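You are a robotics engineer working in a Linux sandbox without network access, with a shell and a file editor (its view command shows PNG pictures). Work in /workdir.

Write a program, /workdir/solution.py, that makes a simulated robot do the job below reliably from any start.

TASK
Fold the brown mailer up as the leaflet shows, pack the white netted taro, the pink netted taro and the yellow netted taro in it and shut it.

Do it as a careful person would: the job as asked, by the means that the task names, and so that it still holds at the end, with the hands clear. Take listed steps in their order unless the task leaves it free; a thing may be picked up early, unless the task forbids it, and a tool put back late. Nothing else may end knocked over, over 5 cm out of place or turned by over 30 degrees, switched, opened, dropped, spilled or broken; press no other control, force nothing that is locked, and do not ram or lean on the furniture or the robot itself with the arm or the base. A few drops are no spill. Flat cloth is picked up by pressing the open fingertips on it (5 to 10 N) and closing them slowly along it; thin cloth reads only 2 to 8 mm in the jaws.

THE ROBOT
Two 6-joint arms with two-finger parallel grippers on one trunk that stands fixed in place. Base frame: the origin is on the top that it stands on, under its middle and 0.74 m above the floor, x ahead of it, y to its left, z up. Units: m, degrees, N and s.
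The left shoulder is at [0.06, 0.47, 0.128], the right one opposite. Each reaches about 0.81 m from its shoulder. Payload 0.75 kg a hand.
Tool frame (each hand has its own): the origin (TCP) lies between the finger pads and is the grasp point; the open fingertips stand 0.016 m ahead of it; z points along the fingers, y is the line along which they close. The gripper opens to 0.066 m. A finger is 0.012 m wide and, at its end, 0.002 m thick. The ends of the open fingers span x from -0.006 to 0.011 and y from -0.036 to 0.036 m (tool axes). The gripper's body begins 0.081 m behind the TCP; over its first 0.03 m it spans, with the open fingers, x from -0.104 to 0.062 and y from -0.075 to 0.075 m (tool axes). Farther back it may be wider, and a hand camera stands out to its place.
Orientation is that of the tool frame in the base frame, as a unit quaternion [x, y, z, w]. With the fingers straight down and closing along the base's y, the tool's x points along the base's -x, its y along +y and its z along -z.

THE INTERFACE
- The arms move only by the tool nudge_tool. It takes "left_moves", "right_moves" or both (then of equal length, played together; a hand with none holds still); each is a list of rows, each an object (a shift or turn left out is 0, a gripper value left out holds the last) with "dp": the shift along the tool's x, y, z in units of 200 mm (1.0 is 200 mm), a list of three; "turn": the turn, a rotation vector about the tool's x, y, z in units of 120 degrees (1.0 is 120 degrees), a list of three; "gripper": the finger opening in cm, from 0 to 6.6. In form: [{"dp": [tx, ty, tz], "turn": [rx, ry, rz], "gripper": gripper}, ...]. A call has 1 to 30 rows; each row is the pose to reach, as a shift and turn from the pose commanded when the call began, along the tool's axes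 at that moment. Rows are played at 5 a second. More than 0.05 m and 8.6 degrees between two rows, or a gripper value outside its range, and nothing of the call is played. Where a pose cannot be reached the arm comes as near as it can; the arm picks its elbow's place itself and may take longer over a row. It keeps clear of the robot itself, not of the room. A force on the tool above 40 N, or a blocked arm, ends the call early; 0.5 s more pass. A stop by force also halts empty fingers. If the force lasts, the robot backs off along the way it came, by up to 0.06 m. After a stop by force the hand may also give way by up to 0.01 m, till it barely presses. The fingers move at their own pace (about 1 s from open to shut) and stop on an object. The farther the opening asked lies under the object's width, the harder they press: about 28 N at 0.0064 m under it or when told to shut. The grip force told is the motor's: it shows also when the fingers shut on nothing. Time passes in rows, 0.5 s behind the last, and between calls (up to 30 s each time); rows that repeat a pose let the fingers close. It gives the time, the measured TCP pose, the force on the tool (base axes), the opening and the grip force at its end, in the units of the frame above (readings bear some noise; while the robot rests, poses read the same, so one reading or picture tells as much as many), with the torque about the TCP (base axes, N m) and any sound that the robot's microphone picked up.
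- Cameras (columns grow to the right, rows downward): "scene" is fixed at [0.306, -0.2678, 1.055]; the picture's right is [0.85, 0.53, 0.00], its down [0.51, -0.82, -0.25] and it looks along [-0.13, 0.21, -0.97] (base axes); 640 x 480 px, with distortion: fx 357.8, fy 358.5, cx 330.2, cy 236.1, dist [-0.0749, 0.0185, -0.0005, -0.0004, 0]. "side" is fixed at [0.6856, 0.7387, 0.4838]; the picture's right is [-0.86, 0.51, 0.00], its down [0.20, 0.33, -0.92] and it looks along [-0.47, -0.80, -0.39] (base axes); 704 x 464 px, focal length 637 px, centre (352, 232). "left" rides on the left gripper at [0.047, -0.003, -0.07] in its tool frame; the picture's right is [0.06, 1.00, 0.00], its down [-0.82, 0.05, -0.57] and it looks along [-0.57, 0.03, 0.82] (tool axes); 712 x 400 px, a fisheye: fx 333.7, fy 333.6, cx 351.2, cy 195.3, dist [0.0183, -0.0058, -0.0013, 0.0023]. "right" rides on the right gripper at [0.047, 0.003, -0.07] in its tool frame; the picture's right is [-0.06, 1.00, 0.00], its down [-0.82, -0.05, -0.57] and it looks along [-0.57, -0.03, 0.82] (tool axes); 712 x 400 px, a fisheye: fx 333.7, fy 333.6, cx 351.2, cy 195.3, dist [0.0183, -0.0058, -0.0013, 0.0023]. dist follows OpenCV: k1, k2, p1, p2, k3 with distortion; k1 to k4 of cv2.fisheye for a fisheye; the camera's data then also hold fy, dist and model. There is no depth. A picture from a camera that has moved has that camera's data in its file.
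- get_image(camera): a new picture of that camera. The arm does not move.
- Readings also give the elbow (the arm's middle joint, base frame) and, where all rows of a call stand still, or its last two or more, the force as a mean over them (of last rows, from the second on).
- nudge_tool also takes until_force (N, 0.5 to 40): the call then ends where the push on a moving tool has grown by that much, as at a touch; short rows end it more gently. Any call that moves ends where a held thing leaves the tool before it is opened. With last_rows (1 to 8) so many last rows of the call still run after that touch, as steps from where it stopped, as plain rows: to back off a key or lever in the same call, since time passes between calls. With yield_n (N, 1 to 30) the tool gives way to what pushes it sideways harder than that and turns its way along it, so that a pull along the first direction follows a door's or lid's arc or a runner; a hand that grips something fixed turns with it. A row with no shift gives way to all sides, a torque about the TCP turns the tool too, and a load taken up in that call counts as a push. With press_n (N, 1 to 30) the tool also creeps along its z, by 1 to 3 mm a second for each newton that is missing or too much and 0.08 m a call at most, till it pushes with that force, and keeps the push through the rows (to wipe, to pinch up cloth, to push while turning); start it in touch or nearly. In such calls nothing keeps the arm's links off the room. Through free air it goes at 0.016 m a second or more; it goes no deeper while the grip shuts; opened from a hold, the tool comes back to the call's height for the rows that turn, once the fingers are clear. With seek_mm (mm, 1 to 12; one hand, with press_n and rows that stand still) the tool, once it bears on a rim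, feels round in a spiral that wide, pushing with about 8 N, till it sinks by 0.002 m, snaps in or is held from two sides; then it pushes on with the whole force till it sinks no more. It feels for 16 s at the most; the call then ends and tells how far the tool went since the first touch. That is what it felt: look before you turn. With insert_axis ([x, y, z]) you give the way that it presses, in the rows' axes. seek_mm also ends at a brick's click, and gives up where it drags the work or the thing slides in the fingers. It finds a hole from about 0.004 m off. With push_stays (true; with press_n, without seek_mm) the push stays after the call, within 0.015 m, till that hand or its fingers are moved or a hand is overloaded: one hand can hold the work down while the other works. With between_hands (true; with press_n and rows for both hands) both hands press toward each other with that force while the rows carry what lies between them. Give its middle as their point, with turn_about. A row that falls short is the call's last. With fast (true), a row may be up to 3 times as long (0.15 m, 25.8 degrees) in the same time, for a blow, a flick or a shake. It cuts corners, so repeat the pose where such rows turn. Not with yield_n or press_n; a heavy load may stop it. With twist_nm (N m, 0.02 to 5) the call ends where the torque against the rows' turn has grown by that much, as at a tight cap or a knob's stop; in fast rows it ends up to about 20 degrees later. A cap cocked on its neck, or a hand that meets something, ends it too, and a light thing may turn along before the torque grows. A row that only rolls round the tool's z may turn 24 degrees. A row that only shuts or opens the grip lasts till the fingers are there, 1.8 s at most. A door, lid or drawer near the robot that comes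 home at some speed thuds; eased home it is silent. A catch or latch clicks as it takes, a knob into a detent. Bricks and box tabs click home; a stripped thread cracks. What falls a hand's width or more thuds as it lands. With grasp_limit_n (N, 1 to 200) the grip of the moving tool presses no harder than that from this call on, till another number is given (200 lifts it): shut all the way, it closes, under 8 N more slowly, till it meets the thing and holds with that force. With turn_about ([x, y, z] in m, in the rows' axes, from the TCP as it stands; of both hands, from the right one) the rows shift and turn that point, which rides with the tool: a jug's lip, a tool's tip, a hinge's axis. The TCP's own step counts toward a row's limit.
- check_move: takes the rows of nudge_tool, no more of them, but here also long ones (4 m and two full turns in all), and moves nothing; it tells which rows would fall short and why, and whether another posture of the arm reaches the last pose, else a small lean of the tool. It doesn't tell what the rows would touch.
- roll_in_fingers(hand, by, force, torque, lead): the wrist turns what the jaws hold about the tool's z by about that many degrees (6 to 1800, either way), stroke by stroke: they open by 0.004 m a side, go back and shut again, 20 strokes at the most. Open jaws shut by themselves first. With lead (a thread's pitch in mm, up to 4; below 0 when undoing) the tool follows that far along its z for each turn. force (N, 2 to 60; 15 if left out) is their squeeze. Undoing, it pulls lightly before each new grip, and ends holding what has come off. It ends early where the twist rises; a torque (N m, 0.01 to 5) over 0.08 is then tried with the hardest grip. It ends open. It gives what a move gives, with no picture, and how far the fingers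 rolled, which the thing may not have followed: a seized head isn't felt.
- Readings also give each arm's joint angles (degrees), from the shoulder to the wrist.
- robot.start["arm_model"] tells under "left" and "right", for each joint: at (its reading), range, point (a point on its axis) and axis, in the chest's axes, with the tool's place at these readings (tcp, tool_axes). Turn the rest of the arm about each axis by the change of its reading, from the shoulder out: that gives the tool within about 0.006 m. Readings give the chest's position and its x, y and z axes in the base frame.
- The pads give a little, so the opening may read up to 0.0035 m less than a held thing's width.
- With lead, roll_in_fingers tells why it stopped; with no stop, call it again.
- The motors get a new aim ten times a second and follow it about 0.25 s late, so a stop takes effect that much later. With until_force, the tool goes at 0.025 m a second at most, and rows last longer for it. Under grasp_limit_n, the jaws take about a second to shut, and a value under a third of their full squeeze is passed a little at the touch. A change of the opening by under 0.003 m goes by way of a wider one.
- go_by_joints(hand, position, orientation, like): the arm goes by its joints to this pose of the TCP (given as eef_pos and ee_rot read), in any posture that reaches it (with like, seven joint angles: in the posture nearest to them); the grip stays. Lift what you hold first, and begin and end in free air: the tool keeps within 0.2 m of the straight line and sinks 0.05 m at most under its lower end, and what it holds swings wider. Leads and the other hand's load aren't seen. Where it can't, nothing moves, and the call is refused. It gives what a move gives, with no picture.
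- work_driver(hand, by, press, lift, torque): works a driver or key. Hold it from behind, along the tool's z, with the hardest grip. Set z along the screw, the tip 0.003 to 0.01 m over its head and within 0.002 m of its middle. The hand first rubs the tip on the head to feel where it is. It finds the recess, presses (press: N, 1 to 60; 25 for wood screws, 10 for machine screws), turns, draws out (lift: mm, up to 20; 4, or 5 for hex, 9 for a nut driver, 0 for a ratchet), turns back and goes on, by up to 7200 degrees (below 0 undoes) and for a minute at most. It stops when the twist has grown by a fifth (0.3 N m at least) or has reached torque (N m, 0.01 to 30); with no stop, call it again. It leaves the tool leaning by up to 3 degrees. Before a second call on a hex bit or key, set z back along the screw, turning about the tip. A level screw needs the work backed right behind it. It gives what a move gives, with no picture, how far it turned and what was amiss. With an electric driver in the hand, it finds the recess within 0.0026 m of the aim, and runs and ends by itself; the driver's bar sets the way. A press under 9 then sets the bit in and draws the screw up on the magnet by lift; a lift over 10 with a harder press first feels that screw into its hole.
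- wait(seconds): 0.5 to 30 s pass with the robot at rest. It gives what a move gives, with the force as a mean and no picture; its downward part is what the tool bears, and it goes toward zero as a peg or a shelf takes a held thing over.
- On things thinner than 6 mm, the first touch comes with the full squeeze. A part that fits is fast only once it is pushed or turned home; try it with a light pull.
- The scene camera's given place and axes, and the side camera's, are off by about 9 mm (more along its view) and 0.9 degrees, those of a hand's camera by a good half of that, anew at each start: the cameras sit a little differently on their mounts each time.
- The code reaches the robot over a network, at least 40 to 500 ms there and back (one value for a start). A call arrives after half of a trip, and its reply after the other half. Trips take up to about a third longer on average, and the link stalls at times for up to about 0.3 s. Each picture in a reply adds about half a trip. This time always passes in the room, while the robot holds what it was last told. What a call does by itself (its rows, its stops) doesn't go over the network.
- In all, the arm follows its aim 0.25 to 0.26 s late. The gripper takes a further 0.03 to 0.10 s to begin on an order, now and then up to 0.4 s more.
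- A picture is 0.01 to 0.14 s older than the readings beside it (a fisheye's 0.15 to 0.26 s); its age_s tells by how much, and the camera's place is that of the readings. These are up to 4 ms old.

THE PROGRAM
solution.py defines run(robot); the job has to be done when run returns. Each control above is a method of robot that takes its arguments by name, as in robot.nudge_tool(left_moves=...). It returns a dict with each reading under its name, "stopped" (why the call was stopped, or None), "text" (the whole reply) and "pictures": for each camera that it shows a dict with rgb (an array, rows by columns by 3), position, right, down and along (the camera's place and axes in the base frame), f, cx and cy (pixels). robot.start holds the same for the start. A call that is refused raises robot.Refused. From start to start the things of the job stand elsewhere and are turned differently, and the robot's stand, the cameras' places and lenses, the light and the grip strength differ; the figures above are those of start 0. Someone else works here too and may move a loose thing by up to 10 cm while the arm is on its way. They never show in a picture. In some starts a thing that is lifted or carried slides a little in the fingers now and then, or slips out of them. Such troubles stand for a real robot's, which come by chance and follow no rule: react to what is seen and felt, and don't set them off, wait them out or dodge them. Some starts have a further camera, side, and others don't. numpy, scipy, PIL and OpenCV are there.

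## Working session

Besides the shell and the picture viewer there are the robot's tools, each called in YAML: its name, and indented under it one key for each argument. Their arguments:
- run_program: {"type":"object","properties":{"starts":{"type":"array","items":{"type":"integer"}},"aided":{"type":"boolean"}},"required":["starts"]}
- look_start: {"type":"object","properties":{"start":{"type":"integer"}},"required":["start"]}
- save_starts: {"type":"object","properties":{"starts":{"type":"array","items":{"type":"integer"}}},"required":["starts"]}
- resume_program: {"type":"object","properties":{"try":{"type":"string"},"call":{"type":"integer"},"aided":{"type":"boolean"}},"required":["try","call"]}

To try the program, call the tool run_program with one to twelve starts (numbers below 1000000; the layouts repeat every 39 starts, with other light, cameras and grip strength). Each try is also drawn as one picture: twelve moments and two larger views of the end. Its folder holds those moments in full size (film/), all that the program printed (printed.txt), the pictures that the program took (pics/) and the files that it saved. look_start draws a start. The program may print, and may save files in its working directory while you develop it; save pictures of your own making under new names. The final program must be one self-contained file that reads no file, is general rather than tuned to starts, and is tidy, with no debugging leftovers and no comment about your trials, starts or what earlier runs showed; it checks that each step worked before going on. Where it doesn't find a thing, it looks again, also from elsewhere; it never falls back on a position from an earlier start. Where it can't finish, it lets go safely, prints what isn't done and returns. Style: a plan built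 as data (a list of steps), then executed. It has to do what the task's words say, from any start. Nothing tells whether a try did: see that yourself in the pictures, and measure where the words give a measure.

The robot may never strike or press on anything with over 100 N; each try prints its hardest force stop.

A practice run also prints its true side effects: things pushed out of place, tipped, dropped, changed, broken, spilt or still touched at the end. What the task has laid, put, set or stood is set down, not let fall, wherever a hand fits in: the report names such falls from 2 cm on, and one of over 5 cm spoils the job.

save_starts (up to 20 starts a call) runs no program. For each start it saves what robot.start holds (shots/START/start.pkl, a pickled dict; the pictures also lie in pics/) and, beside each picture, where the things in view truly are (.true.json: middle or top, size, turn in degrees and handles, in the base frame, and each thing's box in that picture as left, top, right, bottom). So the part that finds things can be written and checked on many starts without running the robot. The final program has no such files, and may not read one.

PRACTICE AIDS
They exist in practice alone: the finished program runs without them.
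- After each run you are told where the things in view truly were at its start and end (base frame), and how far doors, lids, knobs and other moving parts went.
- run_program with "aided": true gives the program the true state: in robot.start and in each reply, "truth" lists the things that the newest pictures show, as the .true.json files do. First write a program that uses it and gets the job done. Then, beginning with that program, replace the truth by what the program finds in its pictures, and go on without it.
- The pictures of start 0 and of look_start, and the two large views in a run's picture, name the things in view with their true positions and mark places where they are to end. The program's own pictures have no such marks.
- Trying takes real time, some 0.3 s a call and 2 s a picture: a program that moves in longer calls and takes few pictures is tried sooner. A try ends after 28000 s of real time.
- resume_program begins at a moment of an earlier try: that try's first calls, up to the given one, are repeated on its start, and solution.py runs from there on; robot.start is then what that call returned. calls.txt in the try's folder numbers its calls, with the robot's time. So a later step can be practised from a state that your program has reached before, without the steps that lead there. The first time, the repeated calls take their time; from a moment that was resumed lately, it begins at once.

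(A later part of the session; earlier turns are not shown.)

run_program:
  starts: [0,2,3,4,5,21,25,29,30,32]
  aided: true

```text
start 0: the program ran to its end; ended at 1555 s after 960 calls; force stops 0; side effects: none; picture: runs/050_start0/film.png
truly, at the start (base frame, m): brown mailer middle [0.207, -0.014, 0.002], turned 57.0 degrees; white netted taro middle [0.287, -0.323, 0.017], turned 180.0 degrees; brown mailer inside top [0.203, -0.012, 0.003], turned 57.0 degrees; pink netted taro middle [0.022, -0.268, 0.017], turned -167.0 degrees; yellow netted taro middle [0.166, 0.33, 0.018], turned -168.0 degrees; brown mailer right front ear middle [0.345, 0.04, 0.002], turned to -0.0 degrees (shut 90.0, open 0.0); brown mailer right outer wall middle [0.277, 0.095, 0.002], turned to -0.0 degrees (shut 90.0, open 0.0); brown mailer right wall top middle [0.296, 0.124, 0.002], turned to 0.0 degrees (shut 90.0, open 0.0); brown mailer right inner wall middle [0.315, 0.153, 0.002], turned to 0.0 degrees (shut 90.0, open 0.0); brown mailer front wall middle [0.28, -0.062, 0.002], turned to 0.0 degrees (shut 90.0, open 0.0); brown mailer right back ear middle [0.199, 0.134, 0.002], turned to 0.0 degrees (shut 90.0, open 0.0); brown mailer back wall middle [0.133, 0.034, 0.002], turned to -0.0 degrees (shut 90.0, open 0.0); brown mailer left front ear middle [0.214, -0.162, 0.002], turned to -0.0 degrees (shut 90.0, open 0.0); brown mailer right lid wing middle [0.12, 0.173, 0.002], turned to 0.0 degrees (shut 90.0, open 0.0); brown mailer left outer wall middle [0.136, -0.123, 0.002], turned to -0.0 degrees (shut 90.0, open 0.0); brown mailer lid middle [0.06, 0.081, 0.002], turned to -0.0 degrees (shut 90.0, open 0.0)
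truly, at the end (base frame, m): brown mailer middle [0.243, -0.002, 0.002], turned 87.0 degrees; white netted taro middle [0.255, -0.491, 0.017], turned 174.0 degrees; brown mailer inside top [0.239, -0.002, 0.003], turned 87.0 degrees; pink netted taro middle [0.022, -0.268, 0.017], turned -167.0 degrees; yellow netted taro middle [0.166, 0.33, 0.018], turned -168.0 degrees; brown mailer right inner wall middle [0.253, 0.196, 0.002], turned to 0.1 degrees (shut 90.0, open 0.0); brown mailer left wall top middle [0.237, -0.141, 0.054], turned to 39.4 degrees (shut 90.0, open 0.0); brown mailer right lid wing middle [0.19, 0.111, 0.12], turned to 0.1 degrees (shut 90.0, open 0.0); brown mailer left lid wing middle [0.179, -0.11, 0.12], turned to -0.1 degrees (shut 90.0, open 0.0); brown mailer right wall top middle [0.252, 0.162, 0.002], turned to 0.3 degrees (shut 90.0, open 0.0); brown mailer left inner wall middle [0.238, -0.111, 0.067], turned to 72.1 degrees (shut 90.0, open 0.0); brown mailer left outer wall middle [0.237, -0.121, 0.026], turned to 50.6 degrees (shut 90.0, open 0.0); brown mailer right outer wall middle [0.25, 0.127, 0.002], turned to 0.4 degrees (shut 90.0, open 0.0); brown mailer left front ear middle [0.272, -0.102, 0.033], turned to 83.5 degrees (shut 90.0, open 0.0); brown mailer right back ear middle [0.216, 0.097, 0.032], turned to 82.5 degrees (shut 90.0, open 0.0); brown mailer right front ear middle [0.282, 0.094, 0.033], turned to 83.3 degrees (shut 90.0, open 0.0)
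truly, parts that move: brown mailer right front ear turns from 90 (shut) to 0 (open) degrees: -0 at the start, -17 to 141.7 on the way, 83.3 at the end; brown mailer right outer wall turns from 90 (shut) to 0 (open) degrees: -0 at the start, -0 to 2.4 on the way, 0.4 at the end; brown mailer right wall top turns from 90 (shut) to 0 (open) degrees: 0 at the start, 0 to 0.7 on the way, 0.3 at the end; brown mailer right inner wall turns from 90 (shut) to 0 (open) degrees: 0 at the start, 0 to 0.2 on the way, 0.1 at the end; brown mailer front wall turns from 90 (shut) to 0 (open) degrees: 0 at the start, 0 to 144.1 on the way, 86.2 at the end; brown mailer right back ear turns from 90 (shut) to 0 (open) degrees: 0 at the start, -31.3 to 140.5 on the way, 82.5 at the end; brown mailer back wall turns from 90 (shut) to 0 (open) degrees: -0 at the start, -0.6 to 148.1 on the way, 88.5 at the end; brown mailer left front ear turns from 90 (shut) to 0 (open) degrees: -0 at the start, -17 to 138.8 on the way, 83.5 at the end

start 2: the program ran to its end; ended at 1505 s after 957 calls; force stops 0; side effects: none; picture: runs/050_start2/film.png
truly, at the start (base frame, m): brown mailer middle [0.255, -0.071, 0.002], turned 71.0 degrees; white netted taro middle [0.277, -0.376, 0.017], turned 145.0 degrees; brown mailer inside top [0.251, -0.07, 0.003], turned 71.0 degrees; pink netted taro middle [0.115, -0.26, 0.017], turned -153.0 degrees; yellow netted taro middle [0.217, 0.283, 0.018], turned -131.0 degrees; brown mailer left front ear middle [0.297, -0.213, 0.002], turned to -0.0 degrees (shut 90.0, open 0.0); brown mailer left inner wall middle [0.19, -0.259, 0.002], turned to 0.0 degrees (shut 90.0, open 0.0); brown mailer left wall top middle [0.201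, -0.227, 0.002], turned to 0.0 degrees (shut 90.0, open 0.0); brown mailer left outer wall middle [0.212, -0.194, 0.002], turned to -0.0 degrees (shut 90.0, open 0.0); brown mailer front wall middle [0.338, -0.1, 0.002], turned to 0.0 degrees (shut 90.0, open 0.0); brown mailer left back ear middle [0.134, -0.156, 0.002], turned to 0.0 degrees (shut 90.0, open 0.0); brown mailer back wall middle [0.172, -0.042, 0.002], turned to -0.0 degrees (shut 90.0, open 0.0); brown mailer left lid wing middle [0.054, -0.118, 0.002], turned to 0.0 degrees (shut 90.0, open 0.0); brown mailer right front ear middle [0.376, 0.014, 0.002], turned to -0.0 degrees (shut 90.0, open 0.0); brown mailer right outer wall middle [0.298, 0.052, 0.002], turned to -0.0 degrees (shut 90.0, open 0.0); brown mailer lid middle [0.09, -0.014, 0.002], turned to -0.0 degrees (shut 90.0, open 0.0)
truly, at the end (base frame, m): brown mailer middle [0.232, -0.003, 0.002], turned 88.0 degrees; white netted taro middle [0.234, -0.059, 0.02], turned 170.0 degrees; brown mailer inside top [0.228, -0.003, 0.003], turned 88.0 degrees; pink netted taro middle [0.212, -0.001, 0.02], turned 171.0 degrees; yellow netted taro middle [0.241, 0.052, 0.021], turned 179.0 degrees; brown mailer left wall top middle [0.228, -0.098, 0.064], turned to 91.6 degrees (shut 90.0, open 0.0); brown mailer right wall top middle [0.236, 0.092, 0.065], turned to 88.1 degrees (shut 90.0, open 0.0); brown mailer left outer wall middle [0.228, -0.101, 0.033], turned to 89.6 degrees (shut 90.0, open 0.0); brown mailer left front ear middle [0.263, -0.099, 0.034], turned to 89.5 degrees (shut 90.0, open 0.0); brown mailer right outer wall middle [0.236, 0.096, 0.033], turned to 89.6 degrees (shut 90.0, open 0.0); brown mailer left lid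 wing middle [0.229, -0.09, 0.041], turned to 89.0 degrees (shut 90.0, open 0.0); brown mailer left inner wall middle [0.229, -0.094, 0.033], turned to 87.7 degrees (shut 90.0, open 0.0); brown mailer left back ear middle [0.198, -0.097, 0.031], turned to 89.5 degrees (shut 90.0, open 0.0); brown mailer right front ear middle [0.27, 0.091, 0.034], turned to 89.5 degrees (shut 90.0, open 0.0); brown mailer right lid wing middle [0.235, 0.085, 0.041], turned to 89.0 degrees (shut 90.0, open 0.0); brown mailer right back ear middle [0.205, 0.093, 0.031], turned to 89.5 degrees (shut 90.0, open 0.0)
truly, parts that move: brown mailer left front ear turns from 90 (shut) to 0 (open) degrees: -0 at the start, -14.7 to 141.2 on the way, 89.5 at the end; brown mailer left inner wall turns from 90 (shut) to 0 (open) degrees: 0 at the start, 0 to 101.8 on the way, 87.7 at the end; brown mailer left wall top turns from 90 (shut) to 0 (open) degrees: 0 at the start, 0 to 94.1 on the way, 91.6 at the end; brown mailer left outer wall turns from 90 (shut) to 0 (open) degrees: -0 at the start, -0 to 90.4 on the way, 89.6 at the end; brown mailer front wall turns from 90 (shut) to 0 (open) degrees: 0 at the start, 0 to 143.4 on the way, 84.5 at the end; brown mailer left back ear turns from 90 (shut) to 0 (open) degrees: 0 at the start, -27.8 to 141.3 on the way, 89.5 at the end; brown mailer back wall turns from 90 (shut) to 0 (open) degrees: -0 at the start, -0.1 to 147.7 on the way, 91.2 at the end; brown mailer left lid wing turns from 90 (shut) to 0 (open) degrees: 0 at the start, 0 to 146.1 on the way, 89 at the end

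start 3: the program ran to its end; ended at 1357 s after 903 calls; force stops 0; side effects: none; picture: runs/050_start3/film.png
truly, at the start (base frame, m): brown mailer middle [0.204, -0.049, 0.002], turned 53.0 degrees; white netted taro middle [0.289, -0.246, 0.017], turned 167.0 degrees; brown mailer inside top [0.201, -0.046, 0.003], turned 53.0 degrees; pink netted taro middle [0.143, -0.3, 0.017], turned -159.0 degrees; yellow netted taro middle [0.292, 0.206, 0.018], turned 161.0 degrees; brown mailer right front ear middle [0.346, -0.006, 0.002], turned to -0.0 degrees (shut 90.0, open 0.0); brown mailer right outer wall middle [0.283, 0.054, 0.002], turned to -0.0 degrees (shut 90.0, open 0.0); brown mailer right wall top middle [0.304, 0.082, 0.002], turned to 0.0 degrees (shut 90.0, open 0.0); brown mailer front wall middle [0.274, -0.102, 0.002], turned to 0.0 degrees (shut 90.0, open 0.0); brown mailer right inner wall middle [0.325, 0.109, 0.002], turned to 0.0 degrees (shut 90.0, open 0.0); brown mailer right back ear middle [0.208, 0.099, 0.002], turned to 0.0 degrees (shut 90.0, open 0.0); brown mailer back wall middle [0.134, 0.005, 0.002], turned to -0.0 degrees (shut 90.0, open 0.0); brown mailer left front ear middle [0.2, -0.197, 0.002], turned to -0.0 degrees (shut 90.0, open 0.0); brown mailer right lid wing middle [0.132, 0.145, 0.002], turned to 0.0 degrees (shut 90.0, open 0.0); brown mailer left outer wall middle [0.125, -0.152, 0.002], turned to -0.0 degrees (shut 90.0, open 0.0); brown mailer lid middle [0.066, 0.057, 0.002], turned to -0.0 degrees (shut 90.0, open 0.0)
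truly, at the end (base frame, m): brown mailer middle [0.243, 0.002, 0.002], turned 87.0 degrees; white netted taro middle [0.247, -0.055, 0.02], turned 167.0 degrees; brown mailer inside top [0.239, 0.003, 0.003], turned 87.0 degrees; pink netted taro middle [0.224, 0.005, 0.02], turned 171.0 degrees; yellow netted taro middle [0.251, 0.053, 0.021], turned 179.0 degrees; brown mailer right wall top middle [0.248, 0.097, 0.064], turned to 91.3 degrees (shut 90.0, open 0.0); brown mailer left wall top middle [0.237, -0.093, 0.065], turned to 89.2 degrees (shut 90.0, open 0.0); brown mailer right outer wall middle [0.248, 0.101, 0.033], turned to 89.6 degrees (shut 90.0, open 0.0); brown mailer right front ear middle [0.282, 0.096, 0.034], turned to 89.5 degrees (shut 90.0, open 0.0); brown mailer right lid wing middle [0.247, 0.09, 0.041], turned to 89.0 degrees (shut 90.0, open 0.0); brown mailer right back ear middle [0.217, 0.099, 0.031], turned to 89.5 degrees (shut 90.0, open 0.0); brown mailer right inner wall middle [0.248, 0.094, 0.033], turned to 88.1 degrees (shut 90.0, open 0.0); brown mailer left outer wall middle [0.237, -0.096, 0.033], turned to 89.6 degrees (shut 90.0, open 0.0); brown mailer left front ear middle [0.271, -0.094, 0.034], turned to 89.5 degrees (shut 90.0, open 0.0); brown mailer left lid wing middle [0.238, -0.085, 0.041], turned to 89.0 degrees (shut 90.0, open 0.0); brown mailer left inner wall middle [0.237, -0.089, 0.034], turned to 90.1 degrees (shut 90.0, open 0.0)
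truly, parts that move: brown mailer right front ear turns from 90 (shut) to 0 (open) degrees: -0 at the start, -22.6 to 145.1 on the way, 89.5 at the end; brown mailer right outer wall turns from 90 (shut) to 0 (open) degrees: -0 at the start, -0 to 90.4 on the way, 89.6 at the end; brown mailer right wall top turns from 90 (shut) to 0 (open) degrees: 0 at the start, 0 to 96.9 on the way, 91.3 at the end; brown mailer front wall turns from 90 (shut) to 0 (open) degrees: 0 at the start, 0 to 146.2 on the way, 85.2 at the end; brown mailer right inner wall turns from 90 (shut) to 0 (open) degrees: 0 at the start, 0 to 109.3 on the way, 88.1 at the end; brown mailer right back ear turns from 90 (shut) to 0 (open) degrees: 0 at the start, -35.9 to 142.2 on the way, 89.5 at the end; brown mailer back wall turns from 90 (shut) to 0 (open) degrees: -0 at the start, -0 to 150.4 on the way, 91.2 at the end; brown mailer left front ear turns from 90 (shut) to 0 (open) degrees: -0 at the start, -22.6 to 137.7 on the way, 89.5 at the end

start 4: the program ran to its end; ended at 1464 s after 928 calls; force stops 0; side effects: none; picture: runs/050_start4/film.png
truly, at the start (base frame, m): brown mailer middle [0.21, 0.025, 0.002], turned 97.0 degrees; white netted taro middle [0.256, -0.27, 0.017], turned 152.0 degrees; brown mailer inside top [0.206, 0.025, 0.003], turned 97.0 degrees; pink netted taro middle [0.02, -0.159, 0.017], turned 172.0 degrees; yellow netted taro middle [0.154, 0.281, 0.018], turned -175.0 degrees; brown mailer right front ear middle [0.282, 0.154, 0.002], turned to -0.0 degrees (shut 90.0, open 0.0); brown mailer front wall middle [0.298, 0.035, 0.002], turned to 0.0 degrees (shut 90.0, open 0.0); brown mailer left front ear middle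 [0.311, -0.084, 0.002], turned to -0.0 degrees (shut 90.0, open 0.0); brown mailer left inner wall middle [0.234, -0.173, 0.002], turned to 0.0 degrees (shut 90.0, open 0.0); brown mailer left wall top middle [0.23, -0.139, 0.002], turned to 0.0 degrees (shut 90.0, open 0.0); brown mailer left outer wall middle [0.226, -0.104, 0.002], turned to -0.0 degrees (shut 90.0, open 0.0); brown mailer right outer wall middle [0.195, 0.154, 0.002], turned to -0.0 degrees (shut 90.0, open 0.0); brown mailer right wall top middle [0.191, 0.189, 0.002], turned to 0.0 degrees (shut 90.0, open 0.0); brown mailer right inner wall middle [0.187, 0.223, 0.002], turned to 0.0 degrees (shut 90.0, open 0.0); brown mailer left back ear middle [0.138, -0.104, 0.002], turned to 0.0 degrees (shut 90.0, open 0.0); brown mailer right back ear middle [0.11, 0.134, 0.002], turned to 0.0 degrees (shut 90.0, open 0.0)
truly, at the end (base frame, m): brown mailer middle [0.24, -0.003, 0.002], turned 89.0 degrees; white netted taro middle [0.241, -0.06, 0.02], turned 179.0 degrees; brown mailer inside top [0.236, -0.003, 0.003], turned 89.0 degrees; pink netted taro middle [0.222, -0.002, 0.02], turned 170.0 degrees; yellow netted taro middle [0.244, 0.056, 0.021], turned -179.0 degrees; brown mailer left wall top middle [0.238, -0.098, 0.065], turned to 86.5 degrees (shut 90.0, open 0.0); brown mailer right wall top middle [0.241, 0.093, 0.065], turned to 89.7 degrees (shut 90.0, open 0.0); brown mailer left outer wall middle [0.238, -0.101, 0.033], turned to 89.6 degrees (shut 90.0, open 0.0); brown mailer right outer wall middle [0.241, 0.096, 0.033], turned to 89.6 degrees (shut 90.0, open 0.0); brown mailer left front ear middle [0.273, -0.098, 0.034], turned to 89.5 degrees (shut 90.0, open 0.0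); brown mailer right front ear middle [0.276, 0.092, 0.034], turned to 89.5 degrees (shut 90.0, open 0.0); brown mailer left inner wall middle [0.238, -0.094, 0.034], turned to 92.8 degrees (shut 90.0, open 0.0); brown mailer right inner wall middle [0.241, 0.089, 0.034], turned to 89.7 degrees (shut 90.0, open 0.0); brown mailer right back ear middle [0.211, 0.093, 0.031], turned to 89.5 degrees (shut 90.0, open 0.0); brown mailer left lid wing middle [0.237, -0.09, 0.039], turned to 89.1 degrees (shut 90.0, open 0.0); brown mailer right lid wing middle [0.24, 0.085, 0.039], turned to 89.0 degrees (shut 90.0, open 0.0)
truly, parts that move: brown mailer right front ear turns from 90 (shut) to 0 (open) degrees: -0 at the start, -20.9 to 144.3 on the way, 89.5 at the end; brown mailer front wall turns from 90 (shut) to 0 (open) degrees: 0 at the start, 0 to 145.6 on the way, 84.1 at the end; brown mailer left front ear turns from 90 (shut) to 0 (open) degrees: -0 at the start, -20.9 to 137.2 on the way, 89.5 at the end; brown mailer left inner wall turns from 90 (shut) to 0 (open) degrees: 0 at the start, 0 to 107.7 on the way, 92.8 at the end; brown mailer left wall top turns from 90 (shut) to 0 (open) degrees: 0 at the start, 0 to 88.5 on the way, 86.5 at the end; brown mailer left outer wall turns from 90 (shut) to 0 (open) degrees: -0 at the start, -0 to 90.4 on the way, 89.6 at the end; brown mailer right outer wall turns from 90 (shut) to 0 (open) degrees: -0 at the start, -0 to 90.4 on the way, 89.6 at the end; brown mailer right wall top turns from 90 (shut) to 0 (open) degrees: 0 at the start, 0 to 91.5 on the way, 89.7 at the end

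start 5: the program ran to its end; ended at 1897 s after 991 calls; force stops 0; side effects: none; picture: runs/050_start5/film.png
truly, at the start (base frame, m): brown mailer middle [0.197, 0.126, 0.002], turned 83.0 degrees; white netted taro middle [0.277, -0.214, 0.017], turned -166.0 degrees; brown mailer inside top [0.193, 0.126, 0.003], turned 83.0 degrees; pink netted taro middle [0.12, -0.236, 0.017], turned -148.0 degrees; yellow netted taro middle [0.216, 0.404, 0.018], turned 175.0 degrees; brown mailer left front ear middle [0.268, -0.004, 0.002], turned to -0.0 degrees (shut 90.0, open 0.0); brown mailer left outer wall middle [0.181, -0.003, 0.002], turned to -0.0 degrees (shut 90.0, open 0.0); brown mailer left wall top middle [0.176, -0.038, 0.002], turned to 0.0 degrees (shut 90.0, open 0.0); brown mailer right front ear middle [0.299, 0.234, 0.002], turned to -0.0 degrees (shut 90.0, open 0.0); brown mailer left inner wall middle [0.172, -0.072, 0.002], turned to 0.0 degrees (shut 90.0, open 0.0); brown mailer front wall middle [0.284, 0.115, 0.002], turned to 0.0 degrees (shut 90.0, open 0.0); brown mailer right wall top middle [0.218, 0.289, 0.002], turned to 0.0 degrees (shut 90.0, open 0.0); brown mailer right outer wall middle [0.214, 0.255, 0.002], turned to -0.0 degrees (shut 90.0, open 0.0); brown mailer right inner wall middle [0.223, 0.323, 0.002], turned to 0.0 degrees (shut 90.0, open 0.0); brown mailer left back ear middle [0.096, 0.018, 0.002], turned to 0.0 degrees (shut 90.0, open 0.0); brown mailer back wall middle [0.11, 0.137, 0.002], turned to -0.0 degrees (shut 90.0, open 0.0)
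truly, at the end (base frame, m): brown mailer middle [0.231, 0.009, 0.002], turned 88.0 degrees; white netted taro middle [0.248, -0.059, 0.02], turned 177.0 degrees; brown mailer inside top [0.227, 0.009, 0.003], turned 88.0 degrees; pink netted taro middle [0.211, 0.014, 0.02], turned 172.0 degrees; yellow netted taro middle [0.243, 0.062, 0.021], turned 179.0 degrees; brown mailer right wall top middle [0.235, 0.104, 0.064], turned to 92.2 degrees (shut 90.0, open 0.0); brown mailer left wall top middle [0.228, -0.087, 0.065], turned to 87.9 degrees (shut 90.0, open 0.0); brown mailer right outer wall middle [0.235, 0.107, 0.033], turned to 89.6 degrees (shut 90.0, open 0.0); brown mailer right front ear middle [0.27, 0.102, 0.034], turned to 89.5 degrees (shut 90.0, open 0.0); brown mailer right inner wall middle [0.235, 0.1, 0.033], turned to 87.1 degrees (shut 90.0, open 0.0); brown mailer right back ear middle [0.204, 0.105, 0.031], turned to 89.5 degrees (shut 90.0, open 0.0); brown mailer right lid wing middle [0.234, 0.096, 0.039], turned to 89.0 degrees (shut 90.0, open 0.0); brown mailer left outer wall middle [0.227, -0.09, 0.033], turned to 89.6 degrees (shut 90.0, open 0.0); brown mailer left front ear middle [0.262, -0.088, 0.034], turned to 89.5 degrees (shut 90.0, open 0.0); brown mailer left inner wall middle [0.228, -0.083, 0.034], turned to 91.5 degrees (shut 90.0, open 0.0); brown mailer left lid wing middle [0.227, -0.079, 0.039], turned to 89.1 degrees (shut 90.0, open 0.0)
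truly, parts that move: brown mailer left front ear turns from 90 (shut) to 0 (open) degrees: -0 at the start, -23 to 145.6 on the way, 89.5 at the end; brown mailer left outer wall turns from 90 (shut) to 0 (open) degrees: -0 at the start, -0 to 90.4 on the way, 89.6 at the end; brown mailer left wall top turns from 90 (shut) to 0 (open) degrees: 0 at the start, 0 to 96.8 on the way, 87.9 at the end; brown mailer right front ear turns from 90 (shut) to 0 (open) degrees: -0 at the start, -23 to 142.7 on the way, 89.5 at the end; brown mailer left inner wall turns from 90 (shut) to 0 (open) degrees: 0 at the start, 0 to 101 on the way, 91.5 at the end; brown mailer front wall turns from 90 (shut) to 0 (open) degrees: 0 at the start, 0 to 146.3 on the way, 84.5 at the end; brown mailer right wall top turns from 90 (shut) to 0 (open) degrees: 0 at the start, 0 to 98.3 on the way, 92.2 at the end; brown mailer right outer wall turns from 90 (shut) to 0 (open) degrees: -0 at the start, -0 to 90.4 on the way, 89.6 at the end

start 21: the program ran to its end; ended at 1799 s after 1042 calls; force stops 0; side effects: none; picture: runs/050_start21/film.png
truly, at the start (base frame, m): brown mailer middle [0.186, 0.021, 0.002], turned 73.0 degrees; white netted taro middle [0.092, -0.335, 0.017], turned -163.0 degrees; brown mailer inside top [0.182, 0.022, 0.003], turned 73.0 degrees; pink netted taro middle [0.225, -0.211, 0.017], turned 158.0 degrees; yellow netted taro middle [0.272, 0.297, 0.018], turned 177.0 degrees; brown mailer right front ear middle [0.305, 0.109, 0.002], turned to -0.0 degrees (shut 90.0, open 0.0); brown mailer front wall middle [0.27, -0.006, 0.002], turned to 0.0 degrees (shut 90.0, open 0.0); brown mailer right outer wall middle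 [0.225, 0.145, 0.002], turned to -0.0 degrees (shut 90.0, open 0.0); brown mailer right wall top middle [0.235, 0.178, 0.002], turned to 0.0 degrees (shut 90.0, open 0.0); brown mailer right inner wall middle [0.245, 0.211, 0.002], turned to 0.0 degrees (shut 90.0, open 0.0); brown mailer right back ear middle [0.139, 0.161, 0.002], turned to 0.0 degrees (shut 90.0, open 0.0); brown mailer left front ear middle [0.233, -0.12, 0.002], turned to -0.0 degrees (shut 90.0, open 0.0); brown mailer back wall middle [0.102, 0.047, 0.002], turned to -0.0 degrees (shut 90.0, open 0.0); brown mailer left inner wall middle [0.126, -0.17, 0.002], turned to 0.0 degrees (shut 90.0, open 0.0); brown mailer left wall top middle [0.137, -0.137, 0.002], turned to 0.0 degrees (shut 90.0, open 0.0); brown mailer left outer wall middle [0.147, -0.104, 0.002], turned to -0.0 degrees (shut 90.0, open 0.0)
truly, at the end (base frame, m): brown mailer middle [0.239, 0.0, 0.002], turned 87.0 degrees; white netted taro middle [0.249, -0.056, 0.02], turned 173.0 degrees; brown mailer inside top [0.235, 0.0, 0.003], turned 87.0 degrees; pink netted taro middle [0.224, 0.002, 0.02], turned 173.0 degrees; yellow netted taro middle [0.248, 0.061, 0.021], turned 180.0 degrees; brown mailer right wall top middle [0.244, 0.095, 0.065], turned to 87.1 degrees (shut 90.0, open 0.0); brown mailer left wall top middle [0.234, -0.095, 0.065], turned to 79.4 degrees (shut 90.0, open 0.0); brown mailer right outer wall middle [0.245, 0.098, 0.033], turned to 89.6 degrees (shut 90.0, open 0.0); brown mailer right front ear middle [0.279, 0.093, 0.034], turned to 89.5 degrees (shut 90.0, open 0.0); brown mailer right lid wing middle [0.244, 0.087, 0.04], turned to 89.0 degrees (shut 90.0, open 0.0); brown mailer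 right back ear middle [0.214, 0.096, 0.031], turned to 89.5 degrees (shut 90.0, open 0.0); brown mailer right inner wall middle [0.244, 0.091, 0.034], turned to 92.2 degrees (shut 90.0, open 0.0); brown mailer left outer wall middle [0.234, -0.099, 0.033], turned to 89.7 degrees (shut 90.0, open 0.0); brown mailer left front ear middle [0.268, -0.097, 0.034], turned to 89.5 degrees (shut 90.0, open 0.0); brown mailer left inner wall middle [0.234, -0.092, 0.035], turned to 99.9 degrees (shut 90.0, open 0.0); brown mailer left back ear middle [0.203, -0.094, 0.031], turned to 89.5 degrees (shut 90.0, open 0.0)
truly, parts that move: brown mailer right front ear turns from 90 (shut) to 0 (open) degrees: -0 at the start, -19 to 142.6 on the way, 89.5 at the end; brown mailer front wall turns from 90 (shut) to 0 (open) degrees: 0 at the start, 0 to 144.9 on the way, 83.9 at the end; brown mailer right outer wall turns from 90 (shut) to 0 (open) degrees: -0 at the start, -0 to 90.4 on the way, 89.6 at the end; brown mailer right wall top turns from 90 (shut) to 0 (open) degrees: 0 at the start, 0 to 89.6 on the way, 87.1 at the end; brown mailer right inner wall turns from 90 (shut) to 0 (open) degrees: 0 at the start, -0.1 to 109.2 on the way, 92.2 at the end; brown mailer right back ear turns from 90 (shut) to 0 (open) degrees: 0 at the start, -28 to 140.3 on the way, 89.5 at the end; brown mailer left front ear turns from 90 (shut) to 0 (open) degrees: -0 at the start, -19 to 133.6 on the way, 89.5 at the end; brown mailer back wall turns from 90 (shut) to 0 (open) degrees: -0 at the start, -6.6 to 149.1 on the way, 91.2 at the end

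start 25: the program ran to its end; ended at 1467 s after 982 calls; force stops 0; side effects: none; picture: runs/050_start25/film.png
truly, at the start (base frame, m): brown mailer middle [0.194, -0.062, 0.002], turned 121.0 degrees; white netted taro middle [0.2, -0.315, 0.017], turned 164.0 degrees; brown mailer inside top [0.191, -0.064, 0.003], turned 121.0 degrees; pink netted taro middle [0.071, -0.334, 0.017], turned -158.0 degrees; yellow netted taro middle [0.031, 0.307, 0.018], turned -146.0 degrees; brown mailer front wall middle [0.27, -0.018, 0.002], turned to 0.0 degrees (shut 90.0, open 0.0); brown mailer left front ear middle [0.33, -0.122, 0.002], turned to -0.0 degrees (shut 90.0, open 0.0); brown mailer right front ear middle [0.208, 0.085, 0.002], turned to -0.0 degrees (shut 90.0, open 0.0); brown mailer left outer wall middle [0.26, -0.174, 0.002], turned to -0.0 degrees (shut 90.0, open 0.0); brown mailer right outer wall middle [0.128, 0.05, 0.002], turned to -0.0 degrees (shut 90.0, open 0.0); brown mailer back wall middle [0.118, -0.107, 0.002], turned to -0.0 degrees (shut 90.0, open 0.0); brown mailer left wall top middle [0.278, -0.204, 0.002], turned to 0.0 degrees (shut 90.0, open 0.0); brown mailer right wall top middle [0.111, 0.08, 0.002], turned to 0.0 degrees (shut 90.0, open 0.0); brown mailer left inner wall middle [0.296, -0.234, 0.002], turned to 0.0 degrees (shut 90.0, open 0.0); brown mailer right inner wall middle [0.093, 0.109, 0.002], turned to 0.0 degrees (shut 90.0, open 0.0); brown mailer left back ear middle [0.181, -0.21, 0.002], turned to 0.0 degrees (shut 90.0, open 0.0)
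truly, at the end (base frame, m): brown mailer middle [0.24, 0.003, 0.002], turned 88.0 degrees; white netted taro middle [0.243, -0.054, 0.02], turned 173.0 degrees; brown mailer inside top [0.236, 0.003, 0.003], turned 88.0 degrees; pink netted taro middle [0.224, 0.005, 0.02], turned 176.0 degrees; yellow netted taro middle [0.254, 0.041, 0.021], turned 179.0 degrees; brown mailer right wall top middle [0.243, 0.098, 0.065], turned to 88.4 degrees (shut 90.0, open 0.0); brown mailer left wall top middle [0.237, -0.092, 0.065], turned to 85.7 degrees (shut 90.0, open 0.0); brown mailer right outer wall middle [0.243, 0.102, 0.033], turned to 89.6 degrees (shut 90.0, open 0.0); brown mailer left outer wall middle [0.237, -0.095, 0.033], turned to 89.6 degrees (shut 90.0, open 0.0); brown mailer left front ear middle [0.272, -0.093, 0.034], turned to 89.5 degrees (shut 90.0, open 0.0); brown mailer right front ear middle [0.278, 0.097, 0.034], turned to 89.5 degrees (shut 90.0, open 0.0); brown mailer right inner wall middle [0.243, 0.094, 0.034], turned to 91.0 degrees (shut 90.0, open 0.0); brown mailer right back ear middle [0.212, 0.099, 0.031], turned to 89.5 degrees (shut 90.0, open 0.0); brown mailer right lid wing middle [0.242, 0.091, 0.039], turned to 89.1 degrees (shut 90.0, open 0.0); brown mailer left inner wall middle [0.237, -0.088, 0.034], turned to 93.7 degrees (shut 90.0, open 0.0); brown mailer left lid wing middle [0.236, -0.084, 0.039], turned to 89.1 degrees (shut 90.0, open 0.0)
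truly, parts that move: brown mailer front wall turns from 90 (shut) to 0 (open) degrees: 0 at the start, 0 to 145.8 on the way, 84 at the end; brown mailer left front ear turns from 90 (shut) to 0 (open) degrees: -0 at the start, -21.5 to 139.5 on the way, 89.5 at the end; brown mailer right front ear turns from 90 (shut) to 0 (open) degrees: -0 at the start, -21.5 to 135.8 on the way, 89.5 at the end; brown mailer left outer wall turns from 90 (shut) to 0 (open) degrees: -0 at the start, -0.1 to 90.4 on the way, 89.6 at the end; brown mailer right outer wall turns from 90 (shut) to 0 (open) degrees: -0 at the start, -0 to 90.4 on the way, 89.6 at the end; brown mailer back wall turns from 90 (shut) to 0 (open) degrees: -0 at the start, -0.7 to 149.6 on the way, 91.2 at the end; brown mailer left wall top turns from 90 (shut) to 0 (open) degrees: 0 at the start, 0 to 88.5 on the way, 85.7 at the end; brown mailer right wall top turns from 90 (shut) to 0 (open) degrees: 0 at the start, 0 to 91.5 on the way, 88.4 at the end

start 29: the program ran to its end; ended at 1483 s after 965 calls; force stops 1, the hardest at 42 N; side effects: none; picture: runs/050_start29/film.png
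truly, at the start (base frame, m): brown mailer middle [0.208, 0.131, 0.002], turned 62.0 degrees; white netted taro middle [0.141, -0.241, 0.017], turned 179.0 degrees; brown mailer inside top [0.205, 0.133, 0.003], turned 62.0 degrees; pink netted taro middle [0.029, -0.135, 0.017], turned 165.0 degrees; yellow netted taro middle [0.309, 0.372, 0.018], turned -165.0 degrees; brown mailer left front ear middle [0.228, -0.015, 0.002], turned to -0.0 degrees (shut 90.0, open 0.0); brown mailer front wall middle [0.286, 0.09, 0.002], turned to 0.0 degrees (shut 90.0, open 0.0); brown mailer left outer wall middle [0.147, 0.017, 0.002], turned to -0.0 degrees (shut 90.0, open 0.0); brown mailer left wall top middle [0.13, -0.014, 0.002], turned to 0.0 degrees (shut 90.0, open 0.0); brown mailer left inner wall middle [0.114, -0.044, 0.002], turned to 0.0 degrees (shut 90.0, open 0.0); brown mailer right front ear middle [0.341, 0.196, 0.002], turned to -0.0 degrees (shut 90.0, open 0.0); brown mailer right inner wall middle [0.303, 0.307, 0.002], turned to 0.0 degrees (shut 90.0, open 0.0); brown mailer left back ear middle [0.075, 0.067, 0.002], turned to 0.0 degrees (shut 90.0, open 0.0); brown mailer back wall middle [0.131, 0.173, 0.002], turned to -0.0 degrees (shut 90.0, open 0.0); brown mailer right wall top middle [0.286, 0.277, 0.002], turned to 0.0 degrees (shut 90.0, open 0.0); brown mailer right outer wall middle [0.27, 0.246, 0.002], turned to -0.0 degrees (shut 90.0, open 0.0)
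truly, at the end (base frame, m): brown mailer middle [0.236, -0.001, 0.002], turned 88.0 degrees; white netted taro middle [0.242, -0.053, 0.02], turned 167.0 degrees; brown mailer inside top [0.232, -0.001, 0.003], turned 88.0 degrees; pink netted taro middle [0.22, 0.005, 0.02], turned 175.0 degrees; yellow netted taro middle [0.248, 0.053, 0.021], turned -179.0 degrees; brown mailer right wall top middle [0.239, 0.094, 0.065], turned to 87.0 degrees (shut 90.0, open 0.0); brown mailer left wall top middle [0.233, -0.096, 0.065], turned to 80.5 degrees (shut 90.0, open 0.0); brown mailer right outer wall middle [0.239, 0.098, 0.033], turned to 89.6 degrees (shut 90.0, open 0.0); brown mailer left outer wall middle [0.233, -0.099, 0.033], turned to 89.6 degrees (shut 90.0, open 0.0); brown mailer right lid wing middle [0.241, 0.087, 0.047], turned to 88.9 degrees (shut 90.0, open 0.0); brown mailer left front ear middle [0.267, -0.097, 0.034], turned to 89.5 degrees (shut 90.0, open 0.0); brown mailer left lid wing middle [0.235, -0.088, 0.047], turned to 88.9 degrees (shut 90.0, open 0.0); brown mailer right front ear middle [0.273, 0.093, 0.034], turned to 89.5 degrees (shut 90.0, open 0.0); brown mailer right inner wall middle [0.239, 0.091, 0.034], turned to 92.4 degrees (shut 90.0, open 0.0); brown mailer left inner wall middle [0.233, -0.092, 0.035], turned to 98.8 degrees (shut 90.0, open 0.0); brown mailer right back ear middle [0.208, 0.095, 0.031], turned to 89.5 degrees (shut 90.0, open 0.0)
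truly, parts that move: brown mailer left front ear turns from 90 (shut) to 0 (open) degrees: -0 at the start, -20.2 to 145.2 on the way, 89.5 at the end; brown mailer front wall turns from 90 (shut) to 0 (open) degrees: 0 at the start, 0 to 145.3 on the way, 85.1 at the end; brown mailer left outer wall turns from 90 (shut) to 0 (open) degrees: -0 at the start, -0 to 90.4 on the way, 89.6 at the end; brown mailer left wall top turns from 90 (shut) to 0 (open) degrees: 0 at the start, 0 to 93.4 on the way, 80.5 at the end; brown mailer left inner wall turns from 90 (shut) to 0 (open) degrees: 0 at the start, 0 to 107.6 on the way, 98.8 at the end; brown mailer right front ear turns from 90 (shut) to 0 (open) degrees: -0 at the start, -20.2 to 143.1 on the way, 89.5 at the end; brown mailer right inner wall turns from 90 (shut) to 0 (open) degrees: 0 at the start, -0.1 to 110 on the way, 92.4 at the end; brown mailer left back ear turns from 90 (shut) to 0 (open) degrees: 0 at the start, -37.7 to 142.3 on the way, 89.5 at the end

start 30: the program ran to its end; ended at 1671 s after 1022 calls; force stops 0; side effects: none; picture: runs/050_start30/film.png
truly, at the start (base frame, m): brown mailer middle [0.282, -0.074, 0.002], turned 91.0 degrees; white netted taro middle [0.111, -0.352, 0.017], turned 164.0 degrees; brown mailer inside top [0.278, -0.074, 0.003], turned 91.0 degrees; pink netted taro middle [0.081, -0.258, 0.017], turned -180.0 degrees; yellow netted taro middle [0.265, 0.317, 0.018], turned -129.0 degrees; brown mailer right outer wall middle [0.279, 0.056, 0.002], turned to -0.0 degrees (shut 90.0, open 0.0); brown mailer right front ear middle [0.366, 0.048, 0.002], turned to -0.0 degrees (shut 90.0, open 0.0); brown mailer right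 wall top middle [0.278, 0.091, 0.002], turned to 0.0 degrees (shut 90.0, open 0.0); brown mailer right back ear middle [0.192, 0.044, 0.002], turned to 0.0 degrees (shut 90.0, open 0.0); brown mailer front wall middle [0.369, -0.072, 0.002], turned to -0.0 degrees (shut 90.0, open 0.0); brown mailer back wall middle [0.194, -0.076, 0.002], turned to -0.0 degrees (shut 90.0, open 0.0); brown mailer right inner wall middle [0.277, 0.125, 0.002], turned to 0.0 degrees (shut 90.0, open 0.0); brown mailer right lid wing middle [0.104, 0.032, 0.002], turned to 0.0 degrees (shut 90.0, open 0.0); brown mailer lid middle [0.107, -0.078, 0.002], turned to -0.0 degrees (shut 90.0, open 0.0); brown mailer left outer wall middle [0.285, -0.204, 0.002], turned to -0.0 degrees (shut 90.0, open 0.0); brown mailer left front ear middle [0.371, -0.192, 0.002], turned to -0.0 degrees (shut 90.0, open 0.0)
truly, at the end (base frame, m): brown mailer middle [0.256, -0.002, 0.002], turned 89.0 degrees; white netted taro middle [0.111, -0.352, 0.017], turned 164.0 degrees; brown mailer inside top [0.252, -0.002, 0.003], turned 89.0 degrees; pink netted taro middle [-0.002, -0.258, 0.017], turned 174.0 degrees; yellow netted taro middle [0.075, 0.262, 0.018], turned 177.0 degrees; brown mailer right inner wall middle [0.26, 0.197, 0.004], turned to 0.1 degrees (shut 90.0, open 0.0); brown mailer right lid wing middle [0.197, 0.109, 0.119], turned to 5.2 degrees (shut 90.0, open 0.0); brown mailer left wall top middle [0.253, -0.142, 0.053], turned to 34.5 degrees (shut 90.0, open 0.0); brown mailer left lid wing middle [0.186, -0.111, 0.119], turned to -8.9 degrees (shut 90.0, open 0.0); brown mailer left inner wall middle [0.254, -0.114, 0.069], turned to 72.2 degrees (shut 90.0, open 0.0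); brown mailer right wall top middle [0.26, 0.162, 0.003], turned to 0.4 degrees (shut 90.0, open 0.0); brown mailer left outer wall middle [0.254, -0.121, 0.026], turned to 49.6 degrees (shut 90.0, open 0.0); brown mailer right outer wall middle [0.259, 0.128, 0.002], turned to 1.3 degrees (shut 90.0, open 0.0); brown mailer right back ear middle [0.223, 0.097, 0.035], turned to 81.1 degrees (shut 90.0, open 0.0); brown mailer left front ear middle [0.288, -0.101, 0.034], turned to 82.8 degrees (shut 90.0, open 0.0); brown mailer left back ear middle [0.219, -0.098, 0.035], turned to 86.8 degrees (shut 90.0, open 0.0)
truly, parts that move: brown mailer right outer wall turns from 90 (shut) to 0 (open) degrees: -0 at the start, -0 to 2.4 on the way, 1.3 at the end; brown mailer right front ear turns from 90 (shut) to 0 (open) degrees: -0 at the start, -14 to 140.9 on the way, 82.7 at the end; brown mailer right wall top turns from 90 (shut) to 0 (open) degrees: 0 at the start, 0 to 0.9 on the way, 0.4 at the end; brown mailer right back ear turns from 90 (shut) to 0 (open) degrees: 0 at the start, -33 to 138 on the way, 81.1 at the end; brown mailer front wall turns from 90 (shut) to 0 (open) degrees: -0 at the start, -0 to 143.1 on the way, 85.6 at the end; brown mailer back wall turns from 90 (shut) to 0 (open) degrees: -0 at the start, -2.6 to 148.8 on the way, 82.8 at the end; brown mailer right inner wall turns from 90 (shut) to 0 (open) degrees: 0 at the start, 0 to 0.4 on the way, 0.1 at the end; brown mailer right lid wing turns from 90 (shut) to 0 (open) degrees: 0 at the start, 0 to 19.8 on the way, 5.2 at the end

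start 32: the program ran to its end; ended at 1567 s after 890 calls; force stops 0; side effects: none; picture: runs/050_start32/film.png
truly, at the start (base frame, m): brown mailer middle [0.171, 0.049, 0.002], turned 62.0 degrees; white netted taro middle [0.177, -0.212, 0.017], turned 153.0 degrees; brown mailer inside top [0.168, 0.05, 0.003], turned 62.0 degrees; pink netted taro middle [0.003, -0.231, 0.017], turned 162.0 degrees; yellow netted taro middle [0.208, 0.268, 0.018], turned -135.0 degrees; brown mailer right front ear middle [0.304, 0.113, 0.002], turned to -0.0 degrees (shut 90.0, open 0.0); brown mailer left front ear middle [0.191, -0.098, 0.002], turned to -0.0 degrees (shut 90.0, open 0.0); brown mailer front wall middle [0.248, 0.007, 0.002], turned to 0.0 degrees (shut 90.0, open 0.0); brown mailer right wall top middle [0.249, 0.194, 0.002], turned to 0.0 degrees (shut 90.0, open 0.0); brown mailer right outer wall middle [0.232, 0.163, 0.002], turned to -0.0 degrees (shut 90.0, open 0.0); brown mailer right inner wall middle [0.265, 0.224, 0.002], turned to 0.0 degrees (shut 90.0, open 0.0); brown mailer right back ear middle [0.151, 0.195, 0.002], turned to 0.0 degrees (shut 90.0, open 0.0); brown mailer left outer wall middle [0.11, -0.066, 0.002], turned to -0.0 degrees (shut 90.0, open 0.0); brown mailer left wall top middle [0.093, -0.097, 0.002], turned to 0.0 degrees (shut 90.0, open 0.0); brown mailer left inner wall middle [0.077, -0.127, 0.002], turned to 0.0 degrees (shut 90.0, open 0.0); brown mailer back wall middle [0.093, 0.09, 0.002], turned to -0.0 degrees (shut 90.0, open 0.0)
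truly, at the end (base frame, m): brown mailer middle [0.251, -0.006, 0.002], turned 87.0 degrees; white netted taro middle [0.256, -0.058, 0.02], turned 170.0 degrees; brown mailer inside top [0.247, -0.006, 0.003], turned 87.0 degrees; pink netted taro middle [0.236, -0.003, 0.02], turned 171.0 degrees; yellow netted taro middle [0.265, 0.045, 0.021], turned 178.0 degrees; brown mailer left wall top middle [0.245, -0.101, 0.065], turned to 87.9 degrees (shut 90.0, open 0.0); brown mailer right wall top middle [0.257, 0.089, 0.064], turned to 92.5 degrees (shut 90.0, open 0.0); brown mailer left outer wall middle [0.245, -0.104, 0.033], turned to 89.6 degrees (shut 90.0, open 0.0); brown mailer left front ear middle [0.279, -0.103, 0.034], turned to 89.5 degrees (shut 90.0, open 0.0); brown mailer right outer wall middle [0.257, 0.093, 0.033], turned to 89.6 degrees (shut 90.0, open 0.0); brown mailer left inner wall middle [0.246, -0.097, 0.034], turned to 91.5 degrees (shut 90.0, open 0.0); brown mailer left lid wing middle [0.245, -0.093, 0.039], turned to 89.1 degrees (shut 90.0, open 0.0); brown mailer left back ear middle [0.215, -0.099, 0.031], turned to 89.5 degrees (shut 90.0, open 0.0); brown mailer right back ear middle [0.226, 0.091, 0.031], turned to 89.5 degrees (shut 90.0, open 0.0); brown mailer right inner wall middle [0.256, 0.085, 0.033], turned to 86.9 degrees (shut 90.0, open 0.0); brown mailer right front ear middle [0.29, 0.087, 0.034], turned to 89.5 degrees (shut 90.0, open 0.0)
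truly, parts that move: brown mailer right front ear turns from 90 (shut) to 0 (open) degrees: -0 at the start, -20.1 to 138.8 on the way, 89.5 at the end; brown mailer left front ear turns from 90 (shut) to 0 (open) degrees: -0 at the start, -20.1 to 141.9 on the way, 89.5 at the end; brown mailer front wall turns from 90 (shut) to 0 (open) degrees: 0 at the start, 0 to 145.3 on the way, 85.5 at the end; brown mailer right wall top turns from 90 (shut) to 0 (open) degrees: 0 at the start, 0 to 97.4 on the way, 92.5 at the end; brown mailer right outer wall turns from 90 (shut) to 0 (open) degrees: -0 at the start, -0 to 90.4 on the way, 89.6 at the end; brown mailer right inner wall turns from 90 (shut) to 0 (open) degrees: 0 at the start, 0 to 106.7 on the way, 86.9 at the end; brown mailer right back ear turns from 90 (shut) to 0 (open) degrees: 0 at the start, -33 to 142.1 on the way, 89.5 at the end; brown mailer left outer wall turns from 90 (shut) to 0 (open) degrees: -0 at the start, -0 to 90.4 on the way, 89.6 at the end
```

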